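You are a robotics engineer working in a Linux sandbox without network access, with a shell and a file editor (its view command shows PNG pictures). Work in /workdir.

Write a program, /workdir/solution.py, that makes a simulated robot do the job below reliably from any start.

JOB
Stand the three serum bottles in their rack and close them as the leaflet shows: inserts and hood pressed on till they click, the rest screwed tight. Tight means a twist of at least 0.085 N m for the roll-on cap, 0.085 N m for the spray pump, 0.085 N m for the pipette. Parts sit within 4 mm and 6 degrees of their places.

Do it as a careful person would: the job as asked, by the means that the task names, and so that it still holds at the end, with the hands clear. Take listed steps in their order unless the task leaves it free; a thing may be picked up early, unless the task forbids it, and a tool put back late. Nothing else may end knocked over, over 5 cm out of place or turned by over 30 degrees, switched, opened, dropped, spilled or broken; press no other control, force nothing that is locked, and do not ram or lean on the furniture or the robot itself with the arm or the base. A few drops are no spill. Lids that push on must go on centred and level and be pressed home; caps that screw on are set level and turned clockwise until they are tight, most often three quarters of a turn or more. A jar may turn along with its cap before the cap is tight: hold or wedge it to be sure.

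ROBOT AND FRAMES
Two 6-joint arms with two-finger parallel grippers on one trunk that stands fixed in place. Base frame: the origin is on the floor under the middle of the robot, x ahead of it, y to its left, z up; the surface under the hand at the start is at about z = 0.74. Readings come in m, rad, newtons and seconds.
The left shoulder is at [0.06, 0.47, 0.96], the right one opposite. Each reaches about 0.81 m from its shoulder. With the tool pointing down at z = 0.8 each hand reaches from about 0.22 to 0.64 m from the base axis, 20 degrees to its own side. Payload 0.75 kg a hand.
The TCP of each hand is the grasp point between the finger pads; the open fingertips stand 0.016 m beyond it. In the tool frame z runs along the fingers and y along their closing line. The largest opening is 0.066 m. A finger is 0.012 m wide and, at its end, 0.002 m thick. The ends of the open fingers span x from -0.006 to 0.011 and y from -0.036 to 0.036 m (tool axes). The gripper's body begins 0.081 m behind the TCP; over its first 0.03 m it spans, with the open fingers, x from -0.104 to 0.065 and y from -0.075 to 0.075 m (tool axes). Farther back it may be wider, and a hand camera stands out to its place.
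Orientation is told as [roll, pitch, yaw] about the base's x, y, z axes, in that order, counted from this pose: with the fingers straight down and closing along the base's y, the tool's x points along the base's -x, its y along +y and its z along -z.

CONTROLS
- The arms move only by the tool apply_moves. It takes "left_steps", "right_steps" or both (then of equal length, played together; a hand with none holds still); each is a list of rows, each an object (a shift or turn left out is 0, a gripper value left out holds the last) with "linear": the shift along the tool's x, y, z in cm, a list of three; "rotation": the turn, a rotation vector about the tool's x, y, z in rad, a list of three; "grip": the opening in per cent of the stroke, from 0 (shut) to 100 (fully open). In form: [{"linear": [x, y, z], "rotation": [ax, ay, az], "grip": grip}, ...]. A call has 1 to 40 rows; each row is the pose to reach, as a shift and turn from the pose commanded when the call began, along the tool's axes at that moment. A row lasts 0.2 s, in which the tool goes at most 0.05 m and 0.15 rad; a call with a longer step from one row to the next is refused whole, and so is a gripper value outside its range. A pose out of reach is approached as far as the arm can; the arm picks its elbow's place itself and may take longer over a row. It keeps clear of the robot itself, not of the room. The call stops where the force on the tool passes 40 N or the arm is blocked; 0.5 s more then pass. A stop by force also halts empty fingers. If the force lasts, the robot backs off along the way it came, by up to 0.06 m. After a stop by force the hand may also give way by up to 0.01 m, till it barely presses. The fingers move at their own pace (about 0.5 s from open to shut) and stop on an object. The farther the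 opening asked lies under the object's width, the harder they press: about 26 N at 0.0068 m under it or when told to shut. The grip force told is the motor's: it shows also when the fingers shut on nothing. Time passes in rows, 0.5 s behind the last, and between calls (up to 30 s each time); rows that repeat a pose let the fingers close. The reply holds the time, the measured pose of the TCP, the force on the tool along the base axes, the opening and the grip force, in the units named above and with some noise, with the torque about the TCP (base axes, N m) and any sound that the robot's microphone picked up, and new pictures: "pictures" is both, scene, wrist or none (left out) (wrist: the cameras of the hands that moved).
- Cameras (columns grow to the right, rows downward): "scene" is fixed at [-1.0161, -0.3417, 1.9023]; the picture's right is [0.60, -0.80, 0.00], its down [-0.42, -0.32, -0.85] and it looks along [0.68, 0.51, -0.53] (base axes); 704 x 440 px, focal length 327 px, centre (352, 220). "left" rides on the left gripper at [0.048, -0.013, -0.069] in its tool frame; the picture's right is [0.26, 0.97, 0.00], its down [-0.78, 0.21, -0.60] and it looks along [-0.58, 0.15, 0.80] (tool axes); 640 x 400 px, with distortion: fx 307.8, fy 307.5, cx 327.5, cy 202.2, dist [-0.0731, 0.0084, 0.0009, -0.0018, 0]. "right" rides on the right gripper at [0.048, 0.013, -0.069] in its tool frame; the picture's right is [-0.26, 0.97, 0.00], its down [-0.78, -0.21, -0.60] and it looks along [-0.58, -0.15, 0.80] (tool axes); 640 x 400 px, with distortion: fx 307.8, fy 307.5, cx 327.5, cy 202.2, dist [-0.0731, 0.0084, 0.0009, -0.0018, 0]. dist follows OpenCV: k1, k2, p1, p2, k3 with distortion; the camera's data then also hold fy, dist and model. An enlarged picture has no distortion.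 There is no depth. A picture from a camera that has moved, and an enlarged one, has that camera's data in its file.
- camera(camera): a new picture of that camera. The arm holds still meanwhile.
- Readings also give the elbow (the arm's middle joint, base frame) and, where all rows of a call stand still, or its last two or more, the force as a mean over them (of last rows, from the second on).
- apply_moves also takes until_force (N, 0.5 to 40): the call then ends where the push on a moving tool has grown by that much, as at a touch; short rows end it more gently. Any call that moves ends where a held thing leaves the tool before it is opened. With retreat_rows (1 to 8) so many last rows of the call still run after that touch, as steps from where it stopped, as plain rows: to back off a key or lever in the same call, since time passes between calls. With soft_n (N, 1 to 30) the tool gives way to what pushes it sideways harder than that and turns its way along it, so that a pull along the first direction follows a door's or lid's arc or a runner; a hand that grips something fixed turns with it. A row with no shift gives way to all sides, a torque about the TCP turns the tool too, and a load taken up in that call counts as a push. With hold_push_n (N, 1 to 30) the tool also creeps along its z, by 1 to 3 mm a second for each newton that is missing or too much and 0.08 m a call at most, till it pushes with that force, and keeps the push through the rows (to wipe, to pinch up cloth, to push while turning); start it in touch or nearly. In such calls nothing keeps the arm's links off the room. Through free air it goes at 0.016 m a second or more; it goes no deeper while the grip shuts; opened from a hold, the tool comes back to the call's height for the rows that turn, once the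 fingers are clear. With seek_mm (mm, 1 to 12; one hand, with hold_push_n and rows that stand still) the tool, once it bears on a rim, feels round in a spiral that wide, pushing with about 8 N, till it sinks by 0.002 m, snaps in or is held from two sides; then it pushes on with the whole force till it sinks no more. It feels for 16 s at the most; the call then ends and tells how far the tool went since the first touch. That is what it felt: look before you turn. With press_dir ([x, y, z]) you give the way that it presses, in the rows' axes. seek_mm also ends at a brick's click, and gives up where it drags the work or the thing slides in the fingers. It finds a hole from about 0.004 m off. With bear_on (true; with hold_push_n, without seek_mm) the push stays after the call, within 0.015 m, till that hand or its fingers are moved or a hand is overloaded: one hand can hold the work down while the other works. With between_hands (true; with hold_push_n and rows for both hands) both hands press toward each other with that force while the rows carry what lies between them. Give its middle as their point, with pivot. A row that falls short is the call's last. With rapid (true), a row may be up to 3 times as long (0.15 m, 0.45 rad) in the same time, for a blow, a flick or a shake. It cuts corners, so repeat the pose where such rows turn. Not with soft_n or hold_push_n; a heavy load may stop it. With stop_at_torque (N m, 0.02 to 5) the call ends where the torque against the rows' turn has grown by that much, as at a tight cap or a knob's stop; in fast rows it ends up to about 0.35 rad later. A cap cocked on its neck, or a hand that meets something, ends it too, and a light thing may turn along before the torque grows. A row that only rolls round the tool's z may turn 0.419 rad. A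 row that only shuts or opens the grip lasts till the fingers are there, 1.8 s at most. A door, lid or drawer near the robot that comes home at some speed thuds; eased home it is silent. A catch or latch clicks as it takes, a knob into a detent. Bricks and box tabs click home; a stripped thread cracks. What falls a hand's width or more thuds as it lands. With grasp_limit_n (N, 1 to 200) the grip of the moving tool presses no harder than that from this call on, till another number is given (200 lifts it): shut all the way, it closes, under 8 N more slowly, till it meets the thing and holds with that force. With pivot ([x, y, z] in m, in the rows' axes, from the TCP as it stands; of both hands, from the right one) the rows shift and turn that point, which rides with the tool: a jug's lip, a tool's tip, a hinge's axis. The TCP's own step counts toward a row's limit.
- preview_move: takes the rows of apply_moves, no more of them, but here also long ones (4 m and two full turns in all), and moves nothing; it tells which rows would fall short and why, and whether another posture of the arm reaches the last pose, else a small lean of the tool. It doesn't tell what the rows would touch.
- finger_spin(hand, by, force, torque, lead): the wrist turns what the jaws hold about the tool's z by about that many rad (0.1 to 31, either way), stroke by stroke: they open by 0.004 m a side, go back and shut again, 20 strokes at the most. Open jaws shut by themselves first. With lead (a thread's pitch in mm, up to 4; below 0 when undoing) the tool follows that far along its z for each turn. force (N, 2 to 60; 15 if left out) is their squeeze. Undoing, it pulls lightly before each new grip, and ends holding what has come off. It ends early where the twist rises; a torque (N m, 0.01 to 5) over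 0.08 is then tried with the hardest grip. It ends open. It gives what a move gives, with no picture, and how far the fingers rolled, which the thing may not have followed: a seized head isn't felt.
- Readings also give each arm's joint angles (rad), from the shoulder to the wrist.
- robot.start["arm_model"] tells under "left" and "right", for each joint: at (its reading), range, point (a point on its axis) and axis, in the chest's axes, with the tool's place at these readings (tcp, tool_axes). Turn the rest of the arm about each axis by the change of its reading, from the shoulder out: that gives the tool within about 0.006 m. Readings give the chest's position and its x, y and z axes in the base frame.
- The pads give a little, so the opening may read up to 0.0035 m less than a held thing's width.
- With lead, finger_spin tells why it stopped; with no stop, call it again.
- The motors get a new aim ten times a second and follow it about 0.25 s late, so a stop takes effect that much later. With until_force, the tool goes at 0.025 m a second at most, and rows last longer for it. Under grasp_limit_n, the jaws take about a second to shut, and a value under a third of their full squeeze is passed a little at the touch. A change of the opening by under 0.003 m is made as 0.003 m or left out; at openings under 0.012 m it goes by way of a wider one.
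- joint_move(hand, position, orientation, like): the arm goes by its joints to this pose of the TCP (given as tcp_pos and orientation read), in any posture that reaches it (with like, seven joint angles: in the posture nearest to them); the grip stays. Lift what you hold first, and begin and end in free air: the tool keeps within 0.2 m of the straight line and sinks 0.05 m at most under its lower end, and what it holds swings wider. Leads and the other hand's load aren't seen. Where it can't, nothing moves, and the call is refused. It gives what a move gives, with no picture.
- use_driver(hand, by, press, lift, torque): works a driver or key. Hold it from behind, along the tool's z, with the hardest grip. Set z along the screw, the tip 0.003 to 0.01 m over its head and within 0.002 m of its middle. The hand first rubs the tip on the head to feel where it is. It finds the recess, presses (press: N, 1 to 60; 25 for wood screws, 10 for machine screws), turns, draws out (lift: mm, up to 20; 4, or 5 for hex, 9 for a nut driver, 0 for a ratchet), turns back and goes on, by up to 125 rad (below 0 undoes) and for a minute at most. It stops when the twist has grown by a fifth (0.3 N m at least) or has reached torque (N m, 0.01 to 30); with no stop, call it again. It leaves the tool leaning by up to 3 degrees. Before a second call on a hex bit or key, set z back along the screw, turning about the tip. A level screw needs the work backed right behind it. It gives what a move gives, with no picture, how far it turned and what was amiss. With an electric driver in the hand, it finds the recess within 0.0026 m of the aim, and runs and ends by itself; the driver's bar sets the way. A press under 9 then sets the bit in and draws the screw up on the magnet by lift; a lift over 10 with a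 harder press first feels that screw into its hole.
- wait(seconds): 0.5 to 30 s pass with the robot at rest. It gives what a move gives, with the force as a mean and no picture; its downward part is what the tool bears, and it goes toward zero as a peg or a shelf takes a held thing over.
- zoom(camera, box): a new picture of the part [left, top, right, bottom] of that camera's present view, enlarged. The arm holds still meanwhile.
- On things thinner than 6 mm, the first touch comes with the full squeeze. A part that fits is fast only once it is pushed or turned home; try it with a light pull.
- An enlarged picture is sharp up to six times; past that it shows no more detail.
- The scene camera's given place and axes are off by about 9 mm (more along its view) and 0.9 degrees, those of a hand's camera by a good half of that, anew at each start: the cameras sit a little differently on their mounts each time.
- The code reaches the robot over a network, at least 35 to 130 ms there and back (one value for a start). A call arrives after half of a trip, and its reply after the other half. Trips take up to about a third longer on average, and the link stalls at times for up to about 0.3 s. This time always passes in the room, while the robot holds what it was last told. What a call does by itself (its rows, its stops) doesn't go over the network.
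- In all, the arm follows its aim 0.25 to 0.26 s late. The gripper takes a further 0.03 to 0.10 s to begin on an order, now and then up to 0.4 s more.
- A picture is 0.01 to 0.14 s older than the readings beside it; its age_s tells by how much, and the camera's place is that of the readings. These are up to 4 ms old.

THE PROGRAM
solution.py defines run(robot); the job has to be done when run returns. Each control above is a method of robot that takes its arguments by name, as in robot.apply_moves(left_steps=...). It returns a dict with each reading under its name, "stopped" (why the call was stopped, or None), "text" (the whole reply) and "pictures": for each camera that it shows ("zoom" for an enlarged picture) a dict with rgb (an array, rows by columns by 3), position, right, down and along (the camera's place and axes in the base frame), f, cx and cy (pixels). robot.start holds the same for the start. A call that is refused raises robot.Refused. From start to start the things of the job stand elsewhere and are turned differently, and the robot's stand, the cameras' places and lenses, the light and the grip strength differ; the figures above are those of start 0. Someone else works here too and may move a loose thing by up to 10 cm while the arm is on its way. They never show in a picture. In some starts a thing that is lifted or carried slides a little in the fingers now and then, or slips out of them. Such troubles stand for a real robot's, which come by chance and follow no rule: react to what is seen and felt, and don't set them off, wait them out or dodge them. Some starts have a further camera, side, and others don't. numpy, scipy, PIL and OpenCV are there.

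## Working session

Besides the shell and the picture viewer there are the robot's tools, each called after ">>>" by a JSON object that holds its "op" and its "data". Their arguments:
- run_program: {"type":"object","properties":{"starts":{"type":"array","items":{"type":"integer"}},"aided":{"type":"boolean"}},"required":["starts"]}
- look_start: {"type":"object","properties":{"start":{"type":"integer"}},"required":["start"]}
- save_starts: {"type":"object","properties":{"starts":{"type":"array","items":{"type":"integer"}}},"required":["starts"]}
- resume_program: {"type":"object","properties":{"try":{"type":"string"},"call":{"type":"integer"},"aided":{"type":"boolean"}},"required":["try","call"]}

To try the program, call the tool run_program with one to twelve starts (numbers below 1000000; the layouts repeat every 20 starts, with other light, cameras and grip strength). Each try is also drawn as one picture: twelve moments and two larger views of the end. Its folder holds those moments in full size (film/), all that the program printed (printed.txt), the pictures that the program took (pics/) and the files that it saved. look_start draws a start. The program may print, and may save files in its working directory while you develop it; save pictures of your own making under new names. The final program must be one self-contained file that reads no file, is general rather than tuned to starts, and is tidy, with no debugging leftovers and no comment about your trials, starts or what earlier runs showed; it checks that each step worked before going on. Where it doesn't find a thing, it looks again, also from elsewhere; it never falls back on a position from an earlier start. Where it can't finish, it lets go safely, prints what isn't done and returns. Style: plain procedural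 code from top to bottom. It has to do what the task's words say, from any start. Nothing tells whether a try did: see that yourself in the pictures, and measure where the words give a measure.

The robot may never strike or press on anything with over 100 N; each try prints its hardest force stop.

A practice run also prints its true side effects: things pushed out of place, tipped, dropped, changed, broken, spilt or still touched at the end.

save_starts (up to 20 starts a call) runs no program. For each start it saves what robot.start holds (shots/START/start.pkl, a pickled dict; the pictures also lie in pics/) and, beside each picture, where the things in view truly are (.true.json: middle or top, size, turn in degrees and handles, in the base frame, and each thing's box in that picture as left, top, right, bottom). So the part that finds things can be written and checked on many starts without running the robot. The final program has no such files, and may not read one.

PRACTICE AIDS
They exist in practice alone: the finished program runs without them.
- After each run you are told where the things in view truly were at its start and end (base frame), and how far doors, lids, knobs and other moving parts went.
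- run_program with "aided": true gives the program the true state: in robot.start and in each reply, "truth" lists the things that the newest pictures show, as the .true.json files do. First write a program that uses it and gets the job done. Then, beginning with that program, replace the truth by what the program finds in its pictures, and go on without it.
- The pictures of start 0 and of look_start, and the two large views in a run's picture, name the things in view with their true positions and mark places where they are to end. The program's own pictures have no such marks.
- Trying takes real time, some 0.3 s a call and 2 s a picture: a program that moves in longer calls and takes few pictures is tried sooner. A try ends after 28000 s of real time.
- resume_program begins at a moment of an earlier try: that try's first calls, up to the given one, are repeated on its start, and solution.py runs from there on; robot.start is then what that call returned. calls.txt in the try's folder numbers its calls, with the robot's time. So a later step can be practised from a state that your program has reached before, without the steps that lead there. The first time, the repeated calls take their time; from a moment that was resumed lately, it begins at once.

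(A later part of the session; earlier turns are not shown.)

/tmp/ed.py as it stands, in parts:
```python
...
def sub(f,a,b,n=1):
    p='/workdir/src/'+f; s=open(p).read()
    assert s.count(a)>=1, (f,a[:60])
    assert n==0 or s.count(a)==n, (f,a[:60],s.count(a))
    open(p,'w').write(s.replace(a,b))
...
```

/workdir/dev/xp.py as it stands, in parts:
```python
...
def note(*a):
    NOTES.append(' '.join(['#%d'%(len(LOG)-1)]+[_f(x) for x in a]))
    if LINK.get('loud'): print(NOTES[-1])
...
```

```bash
cd /workdir && cat src/a_core.py
```

```text
"""Stands three serum bottles in their rack and closes them as the leaflet shows.

The arms are first calibrated on the rack. Every thing is then found and
measured by fitting its model to the hand cameras' pictures, and every step is
checked by eye or by feel before the next one begins.
"""
import cv2
import numpy as np
from scipy import ndimage
from scipy.optimize import least_squares
from scipy.spatial.transform import Rotation

MM = 0.001
UP = np.array([0.0, 0.0, 1.0])
HANDS = ('right', 'left')
SIDE = {'right': 1, 'left': -1}
TOOL_DOWN = np.diag([-1.0, 1.0, -1.0])
UPPER_ARM = np.array([0.06, 0.0, 0.3])
FOREARM = 0.3
WRIST_TO_TCP = 0.1997
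STROKE = 0.066
JOINT_LOW = np.array([-3.0, -1.75, 0.3, -2.9, -1.75, -3.03])
JOINT_HIGH = np.array([3.0, 1.21, 2.9, 2.9, 2.12, 3.03])
STIFFNESS = np.array([43.0, 265.0, 227.0, 10.4, 37.0, 10.4])   # N m per rad

LINK = {}    # the robot, its latest readings and what it has heard
ARM = {}     # per hand: command, friction and calibration
WORLD = {}   # the table's height and the map of what stands on it
THINGS = {}  # name -> pose (4 x 4) of the things that lie or stand somewhere


class Trouble(Exception):
    """A step has not gone as it should."""


# ---------------------------------------------------------------- geometry

def unit(v):
    return v / np.maximum(np.linalg.norm(v, axis=-1, keepdims=True), 1e-12)


def rot(vector):
    return cv2.Rodrigues(np.asarray(vector, float))[0]


def rotvec(matrix):
    return Rotation.from_matrix(matrix).as_rotvec()


def rot_y(a):
    c, s = np.cos(a), np.sin(a)
    return np.array([[c, 0, s], [0, 1, 0], [-s, 0, c]])


def rot_z(a):
    c, s = np.cos(a), np.sin(a)
    return np.array([[c, -s, 0], [s, c, 0], [0, 0, 1]])


def frame(turn=np.eye(3), place=(0, 0, 0)):
    pose = np.eye(4)
    pose[:3, :3], pose[:3, 3] = turn, place
    return pose


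def inverse(pose):
    return frame(pose[:3, :3].T, -pose[:3, :3].T @ pose[:3, 3])


def carry(pose, points):
    return np.asarray(points) @ pose[:3, :3].T + pose[:3, 3]


def shifted(pose, shift):
    return frame(pose[:3, :3], pose[:3, 3] + shift)


def nudged(pose, step):
    """The pose after a shift and a turn about its own origin, both in the outer axes."""
    return frame(rot(step[3:]) @ pose[:3, :3], pose[:3, 3] + step[:3])


def gap(goal, pose):
    """The step that takes pose to goal."""
    return np.r_[goal[:3, 3] - pose[:3, 3], rotvec(goal[:3, :3] @ pose[:3, :3].T)]


def angle(a, b):
    return np.arctan2(np.linalg.norm(np.cross(a, b)), np.dot(a, b))


def heading(vector):
    return np.arctan2(vector[1], vector[0])


def turn_onto(a, b):
    """The least turn that takes direction a to direction b."""
    return rot(unit(np.cross(a, b)) * angle(a, b))


# -------------------------------------------------------------- kinematics

def chain(hand, q):
    """The elbow, the wrist and the tool's pose at these joint angles."""
    waist = rot_z(q[0])
    fore = waist @ rot_y(q[1] + q[2])
    turn = fore @ rot_z(q[3]) @ rot_y(q[4]) @ rot_z(q[5])
    elbow = ARM[hand]['shoulder'] + waist @ rot_y(q[1]) @ UPPER_ARM
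    wrist = elbow + fore[:, 2] * FOREARM
    return elbow, wrist, frame(turn, wrist + turn[:, 2] * WRIST_TO_TCP)


def forward(hand, q):
    return chain(hand, q)[2]


def jacobian(hand, q):
    elbow, wrist, tool = chain(hand, q)
    side = rot_z(q[0])[:, 1]
    fore = rot_z(q[0]) @ rot_y(q[1] + q[2]) @ rot_z(q[3])
    axes = np.array([UP, side, side, fore[:, 2], fore[:, 1], tool[:3, 2]])
    points = np.array([ARM[hand]['shoulder']] * 2 + [elbow] + [wrist] * 3)
    return np.vstack([np.cross(axes, tool[:3, 3] - points).T, axes.T])


def postures(hand, pose):
    """Both wrist postures that give this tool pose, whatever the joints' ranges."""
    w = pose[:3, 3] - pose[:3, 2] * WRIST_TO_TCP - ARM[hand]['shoulder']
    upper, offset = np.linalg.norm(UPPER_ARM), np.arctan2(UPPER_ARM[0], UPPER_ARM[2])
    cosine = (w @ w - upper ** 2 - FOREARM ** 2) / (2 * upper * FOREARM)
    if abs(cosine) > 1:
        return []
    bend = np.arccos(cosine)
    lean = (np.arctan2(np.hypot(w[0], w[1]), w[2]) - offset
            - np.arctan2(FOREARM * np.sin(bend), upper + FOREARM * np.cos(bend)))
    m = (rot_z(heading(w)) @ rot_y(lean + bend + offset)).T @ pose[:3, :3]
    return [np.array([heading(w), lean, bend + offset, np.arctan2(s * m[1, 2], s * m[0, 2]),
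                      s * np.arccos(np.clip(m[2, 2], -1, 1)), np.arctan2(s * m[2, 1], -s * m[2, 0])])
            for s in (1, -1)]


def in_range(q):
    return bool(np.all(q > JOINT_LOW) and np.all(q < JOINT_HIGH))


def solve(hand, pose, like):
    """The joint readings, nearest to like, at which the tool truly has this pose."""
    options = [q - ARM[hand]['offset'] for q in postures(hand, pose)]
    return min(options, key=lambda q: np.abs(q - like).sum()) if options else None


def true_tool(hand, q=None):
    return forward(hand, (ARM[hand]['q'] if q is None else q) + ARM[hand]['offset'])


def true_camera(hand, q=None):
    return true_tool(hand, q) @ ARM[hand]['mount']


def drawn_mount(hand):
    """The hand camera's pose in the tool frame, as the robot's data sheet gives it."""
    s = SIDE[hand]
    u, _, v = np.linalg.svd([[-0.256 * s, -0.7758, -0.5767], [0.9667, -0.2054 * s, -0.1527 * s],
                             [0.0, -0.5966, 0.8025]])
    return frame(u @ v, (0.048, 0.0128 * s, -0.0695))


# ---------------------------------------------------------------- the robot

def take_readings(reply):
    LINK['reply'] = reply
    for hand in HANDS:
        arm, s = ARM[hand], SIDE[hand]
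        q = np.array(reply[hand + '_joint angles'])[[0, 1, 3, 4, 5, 6]] * [s, 1, 1, s, 1, s]
        turn = Rotation.from_euler('xyz', reply[hand + '_orientation']).as_matrix() @ TOOL_DOWN
        weights = np.array([1, 1, 1, 0.2, 0.2, 0.2]) / 0.0001
        jac = jacobian(hand, q) * weights[:, None]
        miss = gap(frame(turn, reply[hand + '_tcp_pos']), forward(hand, q)) * weights
        arm['q'] = q + np.linalg.solve(jac.T @ jac + np.eye(6) / 0.001 ** 2, jac.T @ miss)
        arm['width'] = reply[hand + '_grip_width']
        arm['force'] = np.array(reply.get(hand + '_mean force', reply[hand + '_ft_force']))  # debug


def call(name, **arguments):
    try:
        reply = getattr(LINK['robot'], name)(**arguments)
    except LINK['robot'].Refused as refusal:
        raise Trouble('the robot refused %s: %s' % (name, refusal))
    if 'right_tcp_pos' in reply:
        take_readings(reply)
    LINK['heard'] += ' ' + str(reply.get('heard') or '')
    return reply


def connect(robot):
    for store in (LINK, ARM, WORLD, THINGS):
        store.clear()
    LINK.update(robot=robot, heard='')
    WORLD.update(table=0.74, placed=[], screwed=set(), last_seen={}, chance=np.random.default_rng(1),
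                 heights=np.full(MAP_SIZE[::-1], 0.24, np.float32),
                 empty=np.zeros((len(MAP_LEVELS), *MAP_SIZE[::-1]), np.uint8))
    for hand in HANDS:
        shoulder = np.add(robot.start['chest position'], robot.start['arm_model'][hand]['point'][1])
        ARM[hand] = dict(shoulder=shoulder, offset=np.zeros(6), mount=drawn_mount(hand), command=None,
                         sag=np.array([0, -12, -8, 0, 0, 0]) * 0.001,
                         drag=np.array([3, 13, 7, 2.5, 2.5, 3]) * 0.001,
                         doubt=np.tile(np.diag([0.006, 0.002]) ** 2, (6, 1, 1)),
                         finger_margin=0.1, held=None)
    take_readings(robot.start)


def anchor(hand):
    """Makes the arm's command known again, by ordering the pose that it stands in."""
    arm, s = ARM[hand], SIDE[hand]
    q = arm['q'] + arm['sag']
    pose = forward(hand, q)
    like = np.insert(q * [s, 1, 1, s, 1, s], 2, 0)
    call('joint_move', hand=hand, position=pose[:3, 3].tolist(), like=like.tolist(),
         orientation=Rotation.from_matrix(pose[:3, :3] @ TOOL_DOWN).as_euler('xyz').tolist())
    arm['command'] = q


def play(hand, commands, opening=None, **options):
    """Sends joint commands as rows, and returns the last reply."""
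    arm, short = ARM[hand], []
    for a, b in zip([arm['command']] + commands, commands):
        step = gap(forward(hand, b), forward(hand, a))
        count = 1 + int(max(np.linalg.norm(step[:3]) / 0.042, np.linalg.norm(step[3:]) / 0.135))
        short += [a + (b - a) * k / count for k in range(1, count + 1)]
    for first in range(0, len(short), 40):
        batch = short[first:first + 40]
        back = inverse(forward(hand, arm['command']))
        steps = [back @ forward(hand, q) for q in batch]
        rows = [{'linear': (s[:3, 3] * 100).tolist(), 'rotation': rotvec(s[:3, :3]).tolist()} for s in steps]
        if opening is not None:
            rows[0]['grip'] = float(np.clip(opening / STROKE * 100, 0, 100))
        reply = call('apply_moves', **{hand + '_steps': rows}, **options)
        arm['command'] = arm['q'].copy() if reply['stopped'] else batch[-1]
        if arm['held'] and arm['width'] < arm['held_width'] - 5 * MM:
            name, arm['held'] = arm['held'], None
            WORLD['last_seen'][name] = true_tool(hand)[:2, 3]
            raise Trouble('the %s has slipped out of the fingers' % name)
        if reply['stopped']:
            note('stopped', reply['stopped'])
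            break
        if 'out of reach' in reply['text']:
            anchor(hand)
            raise Trouble('the %s arm could not go where it was sent' % hand)
    return reply


def learn_friction(hand, goal, way, moved):
    """Updates how far each joint sags and trails, from where it has come to rest."""
    arm = ARM[hand]
    for j in range(6):
        doubt = arm['doubt'][j]
        doubt[0, 0] += (0.02 * np.abs(moved[1:5]).max()) ** 2 + 0.0007 ** 2
        if abs(way[j]) > 0.9:
            h = np.array([1, way[j]])
            gain = doubt @ h / (h @ doubt @ h + 0.003 ** 2)
            miss = np.clip(goal[j] - arm['q'][j], -0.02, 0.02)
            arm['sag'][j] += gain[0] * miss
            arm['drag'][j] = np.clip(arm['drag'][j] + gain[1] * miss, 0.001, 0.025)
            arm['doubt'][j] = doubt - np.outer(gain, h @ doubt)


def follow(hand, path, push=None, aside=0, **options):
    """Moves along joint readings, leading each joint by its sag and its friction.

    With push the tool is in touch, and the joints are led further to bear down with that force.
    aside is a further force, as a vector.
    """
    arm = ARM[hand]
    begin, way, commands = arm['q'], np.zeros(6), []
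    lead = arm['sag'] + (aside - UP * (push or 0)) @ jacobian(hand, begin)[:3] / STIFFNESS
    for before, q in zip([begin] + list(path), path):
        way = np.clip(way + (q - before) / 0.0015, -1, 1)
        commands.append(q + lead + arm['drag'] * way)
    reply = play(hand, commands + [commands[-1], path[-1] + lead], **options)
    if push is None and not reply['stopped']:
        learn_friction(hand, path[-1], way, path[-1] - begin)
    return reply


def joint_path(hand, start, goal, pace=1.0):
    """A straight way in the joints that begins and ends gently."""
    count = 1
    while True:
        shares = (1 - np.cos(np.linspace(0, np.pi, count + 1))) / 2
        path = [start + (goal - start) * u for u in shares]
        poses = [forward(hand, q) for q in path]
        steps = np.array([gap(b, a) for a, b in zip(poses, poses[1:])])
        excess = max(np.linalg.norm(steps[:, :3], axis=1).max() / 0.03,
                     np.linalg.norm(steps[:, 3:], axis=1).max() / 0.11) / pace
        if excess <= 1:
            return path[1:]
        count = max(count + 1, int(count * excess))


def line_path(hand, start, goal, step=0.008):
    """A straight way of the tool from these joint readings to a true pose, or None."""
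    pose = true_tool(hand, start)
    whole = gap(goal, pose)
    count = int(max(np.linalg.norm(whole[:3]) / step, np.linalg.norm(whole[3:]) / 0.06)) + 1
    path = [start]
    for k in range(1, count + 1):
        q = solve(hand, nudged(pose, whole * k / count), path[-1])
        if q is None or np.abs(q - path[-1]).max() > 0.3:
            return None
        path.append(q)
    return path[1:]


def set_fingers(hand, opening, **options):
    return play(hand, [ARM[hand]['command']] * 3, opening, **options)
```

```bash
cd /workdir && cat src/f_handle.py src/h_close.py
```

```text
# ------------------------------------------------------------ fine movement

def slide(hand, goal, step=0.008, **options):
    """Moves the tool in a straight line to a true pose."""
    path = line_path(hand, ARM[hand]['q'], goal, step)
    if path is None:
        raise Trouble('the %s arm cannot reach there in a straight line' % hand)
    stopped = follow(hand, path, **options)['stopped']
    if stopped:
        raise Trouble('the %s arm was stopped: %s' % (hand, stopped))


def settle(hand, goal, point=(0, 0, 0), within=0.6 * MM, tries=10):
    """Edges the tool to a true pose, until this point of it is as near as asked."""
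    for attempt in range(tries):
        tool = true_tool(hand)
        miss = np.linalg.norm((carry(goal, point) - carry(tool, point)) * [1, 1, 0.4])
        if max(miss, 0.04 * np.linalg.norm(gap(goal, tool)[3:])) < within * (1 + attempt / tries):
            return
        slide(hand, goal)


def lower(hand, goal, most):
    """Lets the tool straight down to a true pose, or till it bears with this force; gives the height left."""
    push = 0
    while True:
        left = true_tool(hand)[2, 3] - goal[2, 3]
        if left < 0.7 * MM or push > most:
            return left
        slide(hand, shifted(goal, UP * max(left - 0.004, -MM)), push=push)
        push = push + 1.5 if true_tool(hand)[2, 3] - goal[2, 3] > left - 0.7 * MM else max(push - 1.5, 0)


def relax(hand):
    """Stops pushing."""
    follow(hand, [ARM[hand]['q']], push=0)


# ------------------------------------------------------------ taking hold

# How each thing is held (mm): the height of the grasp on its axis, how far the fingertips reach past
# that point, and the thing's width there.
HOLDS = {'lemon': (49, 14, 32), 'rose': (49, 14, 32), 'turmeric': (49, 14, 32), 'roller': (13.5, 6, 17.3),
         'wiper': (11, 3.2, 17.7), 'cap': (21, 11, 25), 'pump': (56, 8, 25.1), 'hood': (17, 11, 23.2),
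         'pipette': (57.5, 8, 24.9), 'neck': (65, 5, 18.6)}
FINGER_ROOM = 0.006
PAD_DEPTH = 0.007
APPROACH = 0.045


def grasp(name, tilt, roll=None):
    """The tool's pose in a thing's frame, tilted from its axis with the camera's side toward its top.

    With roll the grasp is shallow enough to take the thing lying, with the hand rolled so far about it.
    """
    height, past, width = np.array(HOLDS[name]) * MM
    past = min(past, PAD_DEPTH / max(abs(np.sin(tilt)), 0.1))
    if roll is not None:
        spare = width / 2 - 1.6 * MM - (width / 2 + FINGER_ROOM + FINGER[-1, 3]) * np.sin(roll)
        past = min(past, (spare / np.cos(roll) - 5.4 * MM * abs(np.cos(tilt))) / abs(np.sin(tilt)))
    turn = rot_y(tilt) @ TOOL_DOWN
    return frame(turn, UP * height - turn @ [3 * MM, 0, 0.016 - past]) if past > 2.2 * MM else None


def grasps(name, pose, steepest=180):
    """The grasps that suit a thing which rests in this pose, each with a mark against a shallow or steep one."""
    if is_lying(pose):
        tilts = (45, 50, 55, 60, 65, 72, 80, 90, 100, 107, 114, 121, 128, 135)
        rolls = (0,) if name in BOTTLES else (0, 0.15, 0.3)
    else:
        tilts, rolls = (0, 9, 17, 24, 31, 38, 45, 52, 58, 65) if pose[2, 2] > 0 else (122, 135), (None,)
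    found = [(2 * (roll or 0) + 0.25 * (abs(tilt) == steepest), grasp(name, np.radians(tilt), roll)) for roll in rolls
             for tilt in sorted({s * t for t in tilts for s in (1, -1) if t <= steepest})]
    return [(mark, hold) for mark, hold in found if hold is not None]


def opening_for(name):
    return HOLDS[name][2] * MM + 2 * FINGER_ROOM


def backed_off(pose, distance):
    return shifted(pose, -pose[:3, 2] * distance)


def strain(hand, q):
    """How awkward a posture is."""
    tool = true_tool(hand, q)
    return (angle(tool[:3, 2], -UP) + 0.3 * abs(q[3]) + 0.15 * abs(q[5])
            + 2 * max(0.9 - q[2], 0) + 2 * max(0.55 - q[4], 0))


def best_stance(hand, name, pose, hold, maps, lift):
    """The best way to hold a thing at this pose, so that the hand can leave backward and upward.

    Gives its strain and the thing's pose, spun about its axis to suit; or infinity and None.
    """
    spins = np.arange(0, 2 * np.pi, np.pi / 2 if name in BOTTLES else np.pi / 12)
    level = 0
    if is_lying(pose):
        pose = pose @ frame(rot_z(heading(-pose[2])))
        level = max(resting(name, pose[:3, :3], 0, 0)[2, 3] - pose[2, 3], 0)
        spins = np.add.outer((0, np.pi), (0,) if name in BOTTLES else (0, 0.15, -0.15, 0.3, -0.3)).ravel()
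    fingers, found = finger_points(opening_for(name)), []
    sight = np.linspace(ARM[hand]['mount'][:3, 3], [(0.022, y, -0.012) for y in (-0.008, 0.008)], 10).reshape(-1, 3)
    for spin in spins:
        spun = pose @ frame(rot_z(spin))
        q = reach(hand, spun @ hold, 0.06) if (spun @ hold)[2, 2] < -0.35 else None
        if q is not None:
            found.append((strain(hand, q) + abs((spun @ hold)[2, 1]), spun))
    best = (np.inf, None)
    for cost, spun in sorted(found, key=lambda option: option[0]):
        tool = shifted(spun @ hold, UP * level)
        ways = [tool, backed_off(tool, 0.02), backed_off(tool, APPROACH), shifted(tool, UP * lift)]
        if cost < best[0] and all(reach(hand, way, 0.03) is not None for way in ways[2:]):
            rooms = [headroom(ways, heights, fingers).min() for heights in maps]
            cost += 0.4 * (rooms[1] < 0) + 2 * (headroom([tool], maps[0], sight, sight)[0] < -0.006)
            if rooms[0] > 0 and cost < best[0]:
                best = (cost, spun)
    return best


def maps_without(*names):
    """The obstacles but for these things, with the least margin and with a generous one."""
    return obstacles(names, 0.003), obstacles(names, 0.009)


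def held_things():
    return [(SHAPES[arm['held']], true_tool(hand) @ arm['grip']) for hand, arm in ARM.items() if arm['held']]


def squared(name, grip):
    """The grip as flat pads leave it: the thing midway between them, and parallel to them."""
    centre, axis = UP * HOLDS[name][0] * MM, unit(grip[:3, 2] * [1, 0, 1])
    turn = np.c_[np.cross([0, 1, 0], axis), [0, 1, 0], axis]
    return frame(turn, carry(grip, centre) * [1, 0, 1] - turn @ centre)


def measure_held(hand, picture):
    """Measures how the held thing sits in the fingers, where it may have slid or tipped."""
    arm, back = ARM[hand], inverse(true_tool(hand))
    name = arm['held']
    shape, centre = SHAPES[name], UP * HOLDS[name][0] * MM
    near = enlarge(picture, middle_of(name, true_tool(hand) @ arm['grip']), (shape['height'] - shape['glass']) / 2 + 0.01)
    screens = [(other, back @ place) for other, place in others()]
    down = -back[:3, 2] * [1, 0, 1]
    slides = [down * along * MM for along in (7, 14, 21, -7)] + [np.cross(down, [0, aside * MM, 0]) for aside in (7, -7)]
    trials = [(near, (), 0, 0, 0.92)] + [(near, (4, 2), 0, tip, 0.92) for tip in (0, 0.2, -0.2)] + [
        (picture, (7, 4, 2), slid, tip, 0.77) for tip in (0, 0.25, -0.25, 0.5, -0.5) for slid in [0] + slides]
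    best = (None, 0.42)
    for view, bold, slid, tip, enough in trials:
        if best[1] > enough:
            break
        grip = shifted(squared(name, arm['grip']), slid) @ frame(rot_y(tip), centre - rot_y(tip) @ centre)
        for seen, rounds in ((view, bold), (near, ())):
            grip, share = fit_pose([(seen, arm['mount'])], lambda eye: shape_edges(shape, eye), grip,
                                   [0.004, 0.0004, 0.004, 0.008, 0.12, 0.008], centre,
                                   bold=rounds, close=(1.4, 0.8, 0.5, 0.35), slack=0, screens=screens)
        change = gap(grip @ frame(place=centre), arm['grip'] @ frame(place=centre))
        merit = share - 4 * np.linalg.norm(change[:3]) - 0.35 * np.linalg.norm(change[3:])
        if merit > best[1] + 0.02:
            best = (grip, merit)
    note('held', name, arm['width'] * 1000, best[1], best[0] is not None and gap(best[0] @ frame(place=centre), arm['grip'] @ frame(place=centre))[[0, 1, 2, 4]] * 1000)
    if best[0] is None:
        raise Trouble('the %s cannot be made out in the fingers' % name)
    arm['grip'] = best[0]


def lift_for(name, pose):
    """How far a thing in this pose has to rise to be free."""
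    if not over_home(name, middle_of(name, pose)):
        return 0.03
    return max(home(name)[2, 3] + ENTRIES[name][0] * MM + HOVER - pose[2, 3], 0.01)


def pick(hand, name, hold):
    """Takes a resting thing with this grasp, and lifts it."""
    arm, shape = ARM[hand], SHAPES[name]
    take_turn(hand)
    _, pose = best_stance(hand, name, THINGS[name], hold, maps_without(name), 0.03)
    if pose is None:
        raise Trouble('the %s cannot be reached' % name)
    set_fingers(hand, opening_for(name))
    travel(hand, reach(hand, backed_off(pose @ hold, APPROACH)))
    for distance in (0.024, 0.004):
        picture = look(hand)
        pose, share = fit_pose([(picture, camera_of(picture))], lambda eye: shape_edges(shape, eye), pose,
                               resting_spread(name, pose) / 2, shape['middle'], bold=(3,), screens=others(name))
        note('approach', name, share, pose)
        if share < 0.45:
            raise Trouble('the %s is no longer where it was' % name)
        slide(hand, backed_off(pose @ hold, distance))
    settle(hand, pose @ hold, within=0.9 * MM)
    set_fingers(hand, 0, grasp_limit_n=200)
    if abs(arm['width'] + MM - HOLDS[name][2] * MM) > 3 * MM:
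        set_fingers(hand, opening_for(name))
        raise Trouble('the fingers missed the %s' % name)
    forget(name)
    arm.update(held=name, held_width=arm['width'], grip=squared(name, inverse(true_tool(hand)) @ pose),
               hold=hold, upright=name in BOTTLES or pose[2, 2] > 0.7 and name not in ('pump', 'pipette'))
    slide(hand, shifted(pose @ hold, UP * lift_for(name, pose)))
    measure_held(hand, look(hand))


def let_go(hand):
    """Opens the fingers and draws them back."""
    arm = ARM[hand]
    name, arm['held'] = arm['held'], None
    tool = true_tool(hand)
    relax(hand)
    set_fingers(hand, opening_for(name))
    slide(hand, backed_off(tool, APPROACH))


# ------------------------------------------------------ pressing and screwing

LEANS = np.radians([0, -10, 10, -16, 16, -22, 22, -28, 28, -34, 34, -40, 40])
PRESS_OPENING = {'roller': 0.0, 'wiper': 0.012, 'hood': 0.006}
FINGERTIP = (0.003, 0, 0.016)
BALL_RADIUS = 0.005
PITCH = 0.003
TIGHT = 0.2   # N m; the 0.085 asked for, with room for the friction in the wrist


def come_to(hand, name, hold, clear):
    """Brings the empty hand down to just above this pose in the frame of a part on its bottle."""
    travel(hand, reach(hand, shifted(THINGS[name] @ hold, UP * (clear + 0.02))))
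    for height in (clear + 0.008, 0.004):
        if not refit_stack(look(hand), stack(name)):
            locate_rack(hand)
            raise Trouble('the %s was not where it had been' % name)
        slide(hand, shifted(THINGS[name] @ hold, UP * height))


def press(name):
    """Presses a part home with the fingertips, harder and harder until it clicks; gives the hand."""
    maps, top, options = maps_without(*stack(name)), UP * SHAPES[name]['height'], []
    for lean in LEANS:
        turn = rot_y(lean) @ TOOL_DOWN
        if name == 'roller':
            hold = frame(turn, top - UP * BALL_RADIUS - turn @ [3.2 * MM, 0, 0.016 + BALL_RADIUS])
        else:
            hold = frame(turn, top - turn @ [(3.2 - 5.4 * np.sign(lean)) * MM, 0, 0.016])
        options += [(*best_stance(hand, name, THINGS[name], hold, maps, 0.025), hand, hold) for hand in HANDS]
    if not ranked(options):
        raise Trouble('the %s cannot be reached to press it' % name)
    _, pose, hand, hold = ranked(options)[0]
    hold = inverse(THINGS[name]) @ pose @ hold
    take_turn(hand)
    set_fingers(hand, PRESS_OPENING[name])
    come_to(hand, name, hold, 0.005)
    settle(hand, shifted(THINGS[name] @ hold, UP * 0.004), FINGERTIP)
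    lower(hand, shifted(THINGS[name] @ hold, -UP * 0.005), 1)
    touch, tip = ARM[hand]['q'], carry(true_tool(hand), FINGERTIP)
    for push in range(8, 39, 3):
        tool = true_tool(hand)
        against_drift = (0.4 * push * tool[:3, 2] + (tip - carry(tool, FINGERTIP)) / MM) * [1, 1, 0]
        if 'snap' in LINK['heard'] or follow(hand, [touch], push=push, aside=against_drift)['stopped']:
            break
    note('pressed', name, hand, np.degrees(angle(hold[:3, 2], -UP)), push, LINK['heard'].strip(), truth(name))
    relax(hand)
    slide(hand, shifted(THINGS[name] @ hold, UP * 0.025))
    return hand


def plan_strokes(name):
    """The hand that is to screw a part on, its grasp, and the spins at which a stroke begins and ends."""
    heights, fingers = obstacles(stack(name)), finger_points(opening_for(name))
    spins = -np.arange(0, 3 * np.pi, 0.1)
    for lean in LEANS:
        turn = rot_y(lean) @ TOOL_DOWN
        hold = frame(turn, UP * (HOLDS[name][0] + 1) * MM - turn @ [3 * MM * (lean != 0), 0, 0.016 - PAD_DEPTH])
        tools = [home(name) @ frame(rot_z(spin)) @ hold for spin in spins]
        clear = headroom(tools, heights, fingers) > 0
        options = []
        for hand in HANDS:
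            costs = np.full(len(spins), np.inf)
            for k in np.flatnonzero(clear):
                q = reach(hand, tools[k], 0.08)
                if q is not None and reach(hand, shifted(tools[k], UP * 0.06), 0.03) is not None:
                    costs[k] = strain(hand, q)
            options += [(costs[k:k + count].max() - 0.1 * count, hand, hold, spins[k], spins[k + count - 1])
                        for count in ((11, 16) if lean else (11, 16, 22, 34)) for k in range(len(spins) - count)]
        if ranked(options):
            return ranked(options)[0][1:]
    raise Trouble('the %s cannot be reached to screw it on' % name)


def screw(name):
    """Turns a part clockwise about its own axis, stroke by stroke, until it is tight; gives the hand.

    A light grip slips before the twist can do harm. Where the part resists, a firm one tries how tight it is.
    """
    hand, hold, first, last = plan_strokes(name)
    arm, lean = ARM[hand], angle(hold[:3, 2], -UP)
    note('strokes', name, hand, np.degrees(lean), first - last)
    take_turn(hand)
    set_fingers(hand, opening_for(name))
    come_to(hand, name, frame(rot_z(first)) @ hold, SHAPES[name]['height'] - HOLDS[name][0] * MM - 0.006)
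    loose, turned = THINGS[name][2, 3] - home(name)[2, 3], 0.0
    WORLD['screwed'].add(name)

    def tool_at(spin):
        return shifted(home(name), UP * max(loose - PITCH * turned / (2 * np.pi), 0)) @ frame(rot_z(spin)) @ hold

    def swing(begin, end, **options):
        path = [reach(hand, tool_at(spin)) for spin in np.linspace(begin, end, 2 + int(abs(end - begin) / 0.12))[1:]]
        if any(q is None for q in path) or follow(hand, path, **options)['stopped']:
            raise Trouble('the hand could not turn about the %s' % name)
        return STIFFNESS[5] * (arm['command'][5] - arm['q'][5] - arm['sag'][5]) / np.cos(lean)

    def stroke(squeeze, end, step, enough, readings):
        nonlocal turned
        settle(hand, tool_at(first), carry(inverse(hold), UP * HOLDS[name][0] * MM), 0.9 * MM, 5)
        set_fingers(hand, 0, grasp_limit_n=squeeze)
        if abs(arm['width'] - HOLDS[name][2] * MM) > 3 * MM:
            raise Trouble('the fingers missed the %s' % name)
        spins, twists = np.linspace(first, end, 1 + int(round((first - end) / step))), [0] * readings
        for before, spin in zip(spins, spins[1:]):
            turned += before - spin
            twists.append(swing(before, spin, push=3))
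            if np.mean(twists[-readings:]) > enough:
                break
        note('stroke', turned, ' '.join('%.0f' % (t * 100) for t in twists[readings:]), truth(name, hand), truth(BOTTLE_OF[name])[-9:])
        relax(hand)
        set_fingers(hand, opening_for(name))
        swing(spin, first)
        return np.mean(twists[-readings:]) > enough

    while turned < 8 * np.pi:
        resists = stroke(12, last, 0.4, 0.11 + 0.15 * np.tan(lean), 1)
        due = PITCH * turned / (2 * np.pi) > loose + 0.8 * MM
        if (resists or due) and stroke(26, first - 0.6, 0.025, TIGHT + 0.1 * np.tan(lean), 3):
            slide(hand, shifted(tool_at(first), UP * 0.045))
            return hand
    raise Trouble('the %s does not get tight' % name)


# ------------------------------------------------------------------ the job

def do_step(name):
    """Puts one thing in its place, makes it fast, and checks that it is."""
    if name not in THINGS and name in WORLD['last_seen'] and over_home(name, WORLD['last_seen'][name]):
        THINGS[name] = home(name)   # it may have dropped into its place
        WORLD['placed'].append(name)
    if name in WORLD['placed']:
        hand = nearer_hand(middle_of(name))
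        take_turn(hand)
    else:
        hand = fetch(name)
        set_on(hand)
    check_seat(hand, name)
    if name in PRESS_OPENING:
        if 'snap' not in LINK['heard']:
            press(name)
        if 'snap' not in LINK['heard']:
            raise Trouble('the %s has not clicked' % name)
    elif name not in BOTTLES and check_seat(screw(name), name) > 3 * MM:
        raise Trouble('the %s is tight but not down' % name)
    THINGS[name] = home(name)
    LINK['heard'] = ''


def free_hands():
    """Puts down what is held, and draws the hands back from whatever they were doing."""
    for hand, arm in ARM.items():
        if arm['command'] is None:
            anchor(hand)
        if np.abs(arm['q'] - parked(hand)).max() > 0.1:
            relax(hand)
            tool = true_tool(hand)
            if arm['held']:
                way_out = shifted(tool, UP * lift_for(arm['held'], tool @ arm['grip']))
            else:
                set_fingers(hand, min(arm['width'] + 0.012, STROKE))
                way_out = backed_off(tool, APPROACH)
            if tool[2, 3] < WORLD['table'] + 0.2 and reach(hand, way_out) is not None:
                slide(hand, way_out)
            if arm['held']:
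                lay_down(hand)


def persist(tries, action, *arguments):
    """Tries an action until it works, freeing the hands after each mishap; tells whether it did."""
    for attempt in range(tries):
        try:
            if attempt:
                free_hands()
            action(*arguments)
            return True
        except Trouble as trouble:
            print('%s.' % str(trouble).capitalize())
            note('TROUBLE', trouble)
    return False


def withdraw():
    free_hands()
    for hand in HANDS:
        take_turn(hand)


def run(robot):
    connect(robot)
    to_do = list(ORDER)
    if persist(3, take_stock):
        persist(3, make_way)
        while to_do and persist(8, do_step, to_do[0]):
            to_do.pop(0)
    persist(3, withdraw)
    print('Not done: ' + ', '.join(to_do) if to_do else 'All three bottles stand closed in the rack.')
```

```bash
cd /workdir && cat src/g_steps.py
```

```text
# ------------------------------------------------------- where things belong

ORDER = ('rose', 'lemon', 'turmeric', 'roller', 'wiper', 'cap', 'pump', 'hood', 'pipette')
BOTTLE_OF = {'roller': 'lemon', 'cap': 'lemon', 'pump': 'rose', 'hood': 'rose', 'wiper': 'turmeric',
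             'pipette': 'turmeric', **{name: name for name in BOTTLES}}
# Each part's height on its bottle when it is home, and how much higher it lies while it is loose (mm).
HOMES = {'roller': (64, 1.5), 'wiper': (63, 1.5), 'cap': (58, 6), 'pump': (12, 6), 'hood': (75.9, 1.5),
         'pipette': (12, 6), **{name: (0, 0) for name in BOTTLES}}
# How far above its home each thing is where it may catch on a rim, and last where it is safely in (mm).
ENTRIES = {'roller': (8, 5.5), 'wiper': (9, 6.5), 'cap': (29, 22, 9.5), 'pump': (60, 14.5, 9.5),
           'hood': (21.6, 6.8, 4.3), 'pipette': (64, 17.3, 9.5), **{name: (19, 14) for name in BOTTLES}}
HOVER = 0.014
SEARCH = [rot_z(a) @ [-r * MM, 0, 0] for r, count in ((0.3, 2), (1.1, 6), (0.3, 2), (2.1, 6))
          for a in np.radians([0, 60, -60, 180, 120, -120][:count])]


def home(name):
    """The pose in which a thing is to end."""
    if name in BOTTLES:
        return THINGS['rack'] @ frame(place=(POCKET_X[name], 0, POCKET_FLOOR))
    return frame(THINGS['rack'][:3, :3], carry(THINGS[BOTTLE_OF[name]], UP * HOMES[name][0] * MM))


def stack(name):
    """The things that stand in the same pocket as this one is to, from the bottle up."""
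    return [other for other in WORLD['placed'] if BOTTLE_OF[other] == BOTTLE_OF[name]]


def is_due(name):
    """Whether the pocket or the bottle is there that is to take a thing."""
    return BOTTLE_OF.get(name) in WORLD['placed'] + [name]


def over_home(name, place):
    """Whether this place lies over the pocket or the bottle that is ready to take a thing."""
    return is_due(name) and np.linalg.norm(place[:2] - home(name)[:2, 3]) < 0.02


def move_things(names, pose):
    """Gives the first of these things a new pose, and lets the others go along."""
    change = pose @ np.linalg.inv(THINGS[names[0]])
    for name in names:
        THINGS[name] = change @ THINGS[name]


def move_rack(pose):
    """Gives the rack a new pose, with each bottle in the middle of its pocket."""
    THINGS['rack'] = pose
    for name in BOTTLES:
        if name in WORLD['placed']:
            move_things(stack(name), home(name))


def stack_edges(names, eye):
    """The edges of things that sit on one another, in the frame of the first."""
    shapes = [(SHAPES[name], inverse(THINGS[name]) @ THINGS[names[0]]) for name in names]
    edges = []
    for shape, back in shapes:
        points, runs = shape_edges(shape, carry(back, eye))
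        points, runs = carry(inverse(back), points), runs @ back[:3, :3]
        for other, into in shapes:
            if into is not back:
                shows = ~hidden_by(other, carry(into, eye), carry(into, points))
                points, runs = points[shows], runs[shows]
        edges.append((points, runs))
    return np.vstack([points for points, _ in edges]), np.vstack([runs for _, runs in edges])


def levelled(pose, height):
    return frame(rot_z(heading(pose[:3, 0])), np.r_[pose[:2, 3], height])


def refit_rack(picture):
    """Measures the rack as this picture shows it, also if it has been pushed a little; tells whether it did show."""
    move_rack(WORLD['rack'])
    (pose, share), (pushed, better) = (
        fit_pose([(picture, camera_of(picture))], rack_edges, WORLD['rack'], [spread, spread, 0.0008, 0, 0, 5 * spread],
                 UP * RACK_HEIGHT, bold=bold, screens=others('rack') + held_things())
        for spread, bold in ((0.0015, ()), (0.01, (14, 7, 3))))
    pockets = np.outer(list(POCKET_X.values()), [1, 0, 0])
    moved = np.linalg.norm(carry(pushed, pockets) - carry(WORLD['rack'], pockets), axis=1).max() > 3 * MM
    note('rack', share, gap(pose, WORLD['rack'])[[0, 1, 2, 5]] * 1000, better, moved)
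    if better > max(share + (0.2 if moved else 0.08), 0.55):
        pose, share = pushed, better
        if moved:
            WORLD['rack'] = levelled(pose, WORLD['table'])
    if share > 0.5:
        move_rack(pose)
    return share > 0.5


def refit_stack(picture, names):
    """Measures the rack, and then a bottle in it with these parts; tells whether either showed."""
    seen = refit_rack(picture)
    if names:
        top = max(carry(THINGS[name], UP * SHAPES[name]['height'])[2] for name in names) - THINGS[names[0]][2, 3]
        centre = UP * (top - 0.012)
        near = enlarge(picture, carry(THINGS[names[0]], centre), 0.028)
        pose, share = fit_pose([(near, camera_of(near))], lambda eye: stack_edges(names, eye), THINGS[names[0]],
                               [0.0015, 0.0015, 0.0007, 0, 0, 0.02], centre, bold=(3,), close=(1.4, 1, 0.7, 0.5),
                               slack=0, screens=others(*names) + held_things())
        note('stack', share, (pose[:3, 3] - home(names[0])[:3, 3]) * 1000)
        if share > 0.55 and np.linalg.norm(pose[:3, 3] - home(names[0])[:3, 3]) < 0.004:
            move_things(stack(names[0]), pose)
            seen = True
    return seen


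def locate_rack(hand):
    """Looks for the rack from farther off, in case it has been moved."""
    for picture in pictures_of(hand, WORLD['rack'][:3, 3], (0.22, 0.3), 3):
        if refit_rack(picture):
            return
    known = WORLD['rack']
    for picture in pictures_of(hand, known[:3, 3], (0.33, 0.45), 5):
        pose, share = spot_rack(picture)
        if share > 0.45:
            WORLD['rack'] = levelled(pose, WORLD['table'])
            if refit_rack(picture):
                return
    WORLD['rack'] = known
    move_rack(known)
    raise Trouble('the rack was not found')


# ----------------------------------------------------------------- planning

def ranked(options):
    return sorted((option for option in options if option[0] < np.inf), key=lambda option: option[0])


def stance_at_home(hand, name, hold, maps):
    return best_stance(hand, name, home(name), hold, maps, ENTRIES[name][0] * MM + HOVER)


def finishes_for(name, pose):
    """The hands and grasps that suit a thing resting like this and can put it home, with their strain."""
    maps = maps_without(name, *stack(name))
    return ranked((mark + stance_at_home(hand, name, hold, maps)[0], hand, hold)
                  for hand in HANDS for mark, hold in grasps(name, pose, 65 if is_lying(pose) else 45))


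def carriers_for(name, steepest=180):
    """The hands and grasps that can lift a thing where it is, with their strain."""
    maps = maps_without(name)
    return ranked((mark + best_stance(hand, name, THINGS[name], hold, maps, 0.03)[0], hand, hold)
                  for hand in HANDS for mark, hold in grasps(name, THINGS[name], steepest))


def best_plan(name, pose, finishes, maps):
    """The least strain with which a thing can go from this pose to its home, the hand and the grasp."""
    best = (np.inf, None, None)
    for cost, hand, hold in finishes:
        if cost < best[0]:
            cost += best_stance(hand, name, pose, hold, maps, 0.03)[0]
            best = min(best, (cost, hand, hold), key=lambda plan: plan[0])
    return best


def best_relay(name, carriers, upright):
    """The best free place and turn in which to put a thing down, so that it can be taken anew from there.

    carriers lists the (strain, hand, grasp) with which it can be brought. Gives the whole strain, the
    hand, the grasp and the pose.
    """
    chance, maps = WORLD['chance'], maps_without(name)
    room = cv2.distanceTransform(((maps[0][0] == 0) & (WORLD['top'] > 0)).astype(np.uint8), cv2.DIST_L2, 3) * MAP_STEP
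    places = MAP_CELLS[(room > 0.025) & (np.abs(MAP_CELLS[..., 1] + 0.1) < 0.45)]
    turn = np.eye(3) if upright else LYING
    finishes = finishes_for(name, frame(turn))[:6] if is_due(name) else []
    best = (np.inf, None, None, None)
    for place in chance.permutation(places)[:400]:
        pose = resting(name, rot_z(chance.uniform(0, 2 * np.pi)) @ turn, *place)
        spare = room[cells_of(carry(pose, SOLIDS[name][::7]))].min()
        if spare < 0.015:
            continue
        from_rack = -depth_in(SHAPES['rack'], carry(inverse(THINGS['rack']), np.r_[place, WORLD['table'] + 0.01]))
        cost = min(best_plan(name, pose, finishes, maps)[0], 8) + 20 * max(0.045 - spare, 0) + 20 * max(0.07 - from_rack, 0)
        for effort, hand, hold in carriers:
            if cost + effort / 2 < best[0]:
                whole = cost + (effort + best_stance(hand, name, pose, hold, maps, 0.03)[0]) / 2
                best = min(best, (whole, hand, hold, pose), key=lambda option: option[0])
    return best


# ------------------------------------------------------- fetching and placing

def way_down(hand, wish):
    """A resting pose for the held thing and the tool's pose there: as wished if the grip allows it, else at a free place.

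    Where the thing has slid in the fingers, the nearest of the usual grasps stands in for the true one.
    """
    arm = ARM[hand]
    name, held, maps = arm['held'], inverse(arm['grip']), maps_without()
    choices = [(wish, wish[:3, :3], 0.3)] if wish is not None else []
    for place, turn, slack in choices + [(None, np.eye(3), 0.15)] * bool(arm['upright']) + [(None, LYING, np.pi)]:
        usual = sorted((hold for _, hold in grasps(name, frame(turn))), key=lambda hold: angle(hold[:3, 2], held[:3, 2]))
        for hold in [held, backed_off(held, 0.005)] + usual[:4]:
            if angle(hold[:3, 2], held[:3, 2]) < slack:
                free = best_relay(name, [(0, hand, hold)], turn[2, 2] > 0.7)[3] if place is None else place
                pose = None if free is None else best_stance(hand, name, free, hold, maps, 0.03)[1]
                if pose is not None:
                    return pose, pose @ hold
    raise Trouble('the %s cannot be put down as it is held' % name)


def lay_down(hand, wish=None):
    """Lowers the held thing till it or the fingers touch the table, and lets go of it."""
    arm = ARM[hand]
    name, (pose, tool) = arm['held'], way_down(hand, wish)
    aim = tool @ arm['grip']

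    def tool_at(height):
        goal = aim @ inverse(arm['grip'])
        return shifted(goal, UP * (WORLD['table'] + height - carry(goal, hand_points(hand))[:, 2].min()))

    travel(hand, reach(hand, tool_at(0.03)))
    try:
        measure_held(hand, look(hand))
    except Trouble:
        if not arm['held']:
            raise
    slide(hand, tool_at(0.008))
    lower(hand, tool_at(-0.003), 1)
    THINGS[name] = resting(name, pose[:3, :3], *middle_of(name, true_tool(hand) @ arm['grip'])[:2])
    let_go(hand)


def relay(name, upright, limit=np.inf):
    """Puts a thing down where it is easier to take, if the strain stays under the limit; tells whether it did."""
    whole, hand, hold, place = best_relay(name, carriers_for(name, 65 if upright else 180)[:8], upright)
    note('relay', name, whole, hand, place)
    if whole < limit:
        pick(hand, name, hold)
        lay_down(hand, place)
    return whole < limit


def fetch(name):
    """Takes a thing so that it can go to its home, putting it down on the way if need be; gives the hand.

    A fallen bottle is first stood up. One whose sides no hand can face is moved by its round neck.
    """
    for relays in range(5):
        if 'neck' in THINGS:
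            forget('neck')
        if 'neck' in WORLD['last_seen']:
            WORLD['last_seen'][name] = WORLD['last_seen'].pop('neck')
        locate(name)
        pose = THINGS[name]
        if name in BOTTLES and is_lying(pose) and relay(name, True):
            continue
        cost, hand, hold = best_plan(name, pose, finishes_for(name, pose), maps_without(name))
        note('direct', name, cost, hand, hold is not None and np.degrees(np.arctan2(-hold[0, 2], -hold[2, 2])))
        awkward = cost > (2.6 if is_lying(pose) else 1.7) + 1.3 * relays
        if awkward and relay(name, pose[2, 2] > 0.7, cost - 0.4):
            continue
        if hand is not None:
            pick(hand, name, hold)
            return hand
        if name in BOTTLES and not is_lying(pose):
            THINGS['neck'] = THINGS.pop(name)
            relay('neck', True)
    raise Trouble('the %s cannot be taken in a way that suits' % name)


def make_way():
    """Moves aside the parts that could no longer be taken once the bottles stand in the rack."""
    for count, name in enumerate(ORDER):
        if name in THINGS and count:
            now = dict(THINGS)
            for earlier in ORDER[:count]:
                THINGS[earlier] = home(earlier)
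            later = carriers_for(name)
            THINGS.clear()
            THINGS.update(now)
            if not later and carriers_for(name):
                locate(name)
                relay(name, THINGS[name][2, 2] > 0.7)


def set_on(hand):
    """Lets the held thing into its place, feeling about where it catches on a rim, and lets go of it."""
    arm = ARM[hand]
    name = arm['held']
    *entries, inside = np.array(ENTRIES[name]) * MM

    def tool_at(height, offset=0):
        return shifted(home(name) @ spin, UP * height + offset) @ inverse(arm['grip'])

    def measure():
        picture = look(hand)
        measure_held(hand, picture)
        change = arm['hold'] @ arm['grip']
        centre = UP * HOLDS[name][0] * MM
        if np.linalg.norm(carry(change, centre) - centre) > 8 * MM or angle(change[:3, 2], UP) > 0.33:
            raise Trouble('the %s has slid too far in the fingers' % name)
        return refit_stack(picture, stack(name))

    for confirmed in (False, True):
        _, pose = stance_at_home(hand, name, inverse(arm['grip']), maps_without(*stack(name)))
        if pose is None:
            raise Trouble('the %s cannot be put in its place as it is held' % name)
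        spin = inverse(home(name)) @ pose
        travel(hand, reach(hand, tool_at(entries[0] + HOVER)))
        if measure() or confirmed:
            break
        locate_rack(hand)
    LINK['heard'] = ''
    for entry, end in zip(entries, [height + 0.005 for height in entries[1:]] + [0]):
        for offset in SEARCH:
            slide(hand, tool_at(entry + 0.005, offset))
            measure()
            settle(hand, tool_at(entry + 0.002, offset), carry(arm['grip'], UP * (entries[0] - entry)))
            left = end + lower(hand, tool_at(end, offset), 2)
            note('left', name, entry * 1000, offset[:2] * 1000, left * 1000, truth(name), truth(BOTTLE_OF[name]))
            if inside / 2 < left < inside and not end and name in BOTTLES:
                measure_held(hand, look(hand))
                left = (true_tool(hand) @ arm['grip'])[2, 3] - home(name)[2, 3]
            if left < max(end + 0.002, inside):
                break
        else:
            slide(hand, tool_at(entries[0] + HOVER))
            raise Trouble('the %s does not go into its place' % name)
    THINGS[name] = shifted(home(name), UP * left)
    WORLD['placed'].append(name)
    let_go(hand)


def check_seat(hand, name):
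    """Measures from two sides how a thing sits in its place, and gives its height above its home.

    One that is not in, and has not been made fast, counts as loose again.
    """
    shape, loose = SHAPES[name], HOMES[name][1] * MM
    sunk = 0.03 if name in BOTTLES else BOTTLE['height'] - HOMES[name][0] * MM
    target = carry(THINGS[name], UP * (shape['height'] - 0.012))
    heights, best = [], (THINGS[name], 0)
    for q in [None] + most_varied(hand, viewpoints(hand, target, (0.13, 0.2), 0.015, 0.9), 4,
                                  lambda q: unit(true_camera(hand, q)[:3, 3] - target)):
        if q is not None:
            travel(hand, q)
        picture = look(hand)
        refit_rack(picture)
        near = enlarge(picture, target, 0.034)
        starts = [shifted(home(name), UP * height) for height in {0, loose, ENTRIES[name][-2] * MM, ENTRIES[name][-1] * MM}]
        pose, share = max((fit_pose([(near, camera_of(near))], lambda eye: shape_edges(shape, eye), start,
                                    [0.0015, 0.0015, 0.003, 0.03, 0.03, 0.03 * (name in BOTTLES)], shape['middle'],
                                    bold=(3,), close=(1.8, 1.2, 0.8, 0.5), screens=others(name)) for start in starts),
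                          key=lambda found: found[1])
        miss, tilt = middle_of(name, pose) - middle_of(name, home(name)), angle(pose[:3, 2], UP)
        match = colour_match(name, pose, picture, sunk) or 0
        note('seat', name, share, match, miss * 1000, np.degrees(tilt), truth(name))
        if share > 0.65 and match > 0.6:
            best = max(best, (pose, share), key=lambda found: found[1])
            if np.hypot(*miss[:2]) < 3.3 * MM and -3.5 * MM < miss[2] < loose + 3 * MM and tilt < 0.09:
                heights.append(miss[2])
        if len(heights) == 2:
            THINGS[name] = shifted(home(name), UP * np.clip(np.mean(heights), 0, loose))
            return np.mean(heights)
    if name not in WORLD['screwed'] and 'snap' not in LINK['heard']:
        WORLD['placed'].remove(name)
        THINGS[name] = best[0]
    locate_rack(hand)
    raise Trouble('the %s does not sit in its place' % name)
```

```bash
cd /workdir && cat dev/ed.py && cd dev && cat > /tmp/e1.py <<'EOF'
from ed import *
sub('h_close.py', """        except Trouble as trouble:
            print('%s.' % str(trouble).capitalize())
            note('TROUBLE', trouble)
""", """        except Exception as trouble:
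            print('%s.' % str(trouble).capitalize())
            note('TROUBLE', trouble, '' if isinstance(trouble, Trouble) else 'BUG ' + traceback.format_exc()[-1200:])
""")
EOF
PYTHONPATH=. python3 /tmp/e1.py && cd .. && python3 build.py logger.py xp.py full.py && python3 -c "import solution" && cp -r src src_v033
```

```text
import sys
def sub(f,a,b,n=1):
    p='/workdir/src/'+f; s=open(p).read()
    assert s.count(a)>=1, (f,a[:60])
    assert n==0 or s.count(a)==n, (f,a[:60],s.count(a))
    open(p,'w').write(s.replace(a,b))
def func(f,name,new):
    import re
    p='/workdir/src/'+f; s=open(p).read()
    m=re.search(r'^def %s\(.*?(?=^\S|\Z)'%name, s, re.S|re.M) if False else None
    i=s.index('\ndef %s('%name)+1; rest=s[i:]; m=re.search(r'\n\n\n(?=\S)',rest); j=i+(m.start()+1 if m else len(rest))
    open(p,'w').write(s[:i]+new.strip('\n')+'\n'+s[j:])
```

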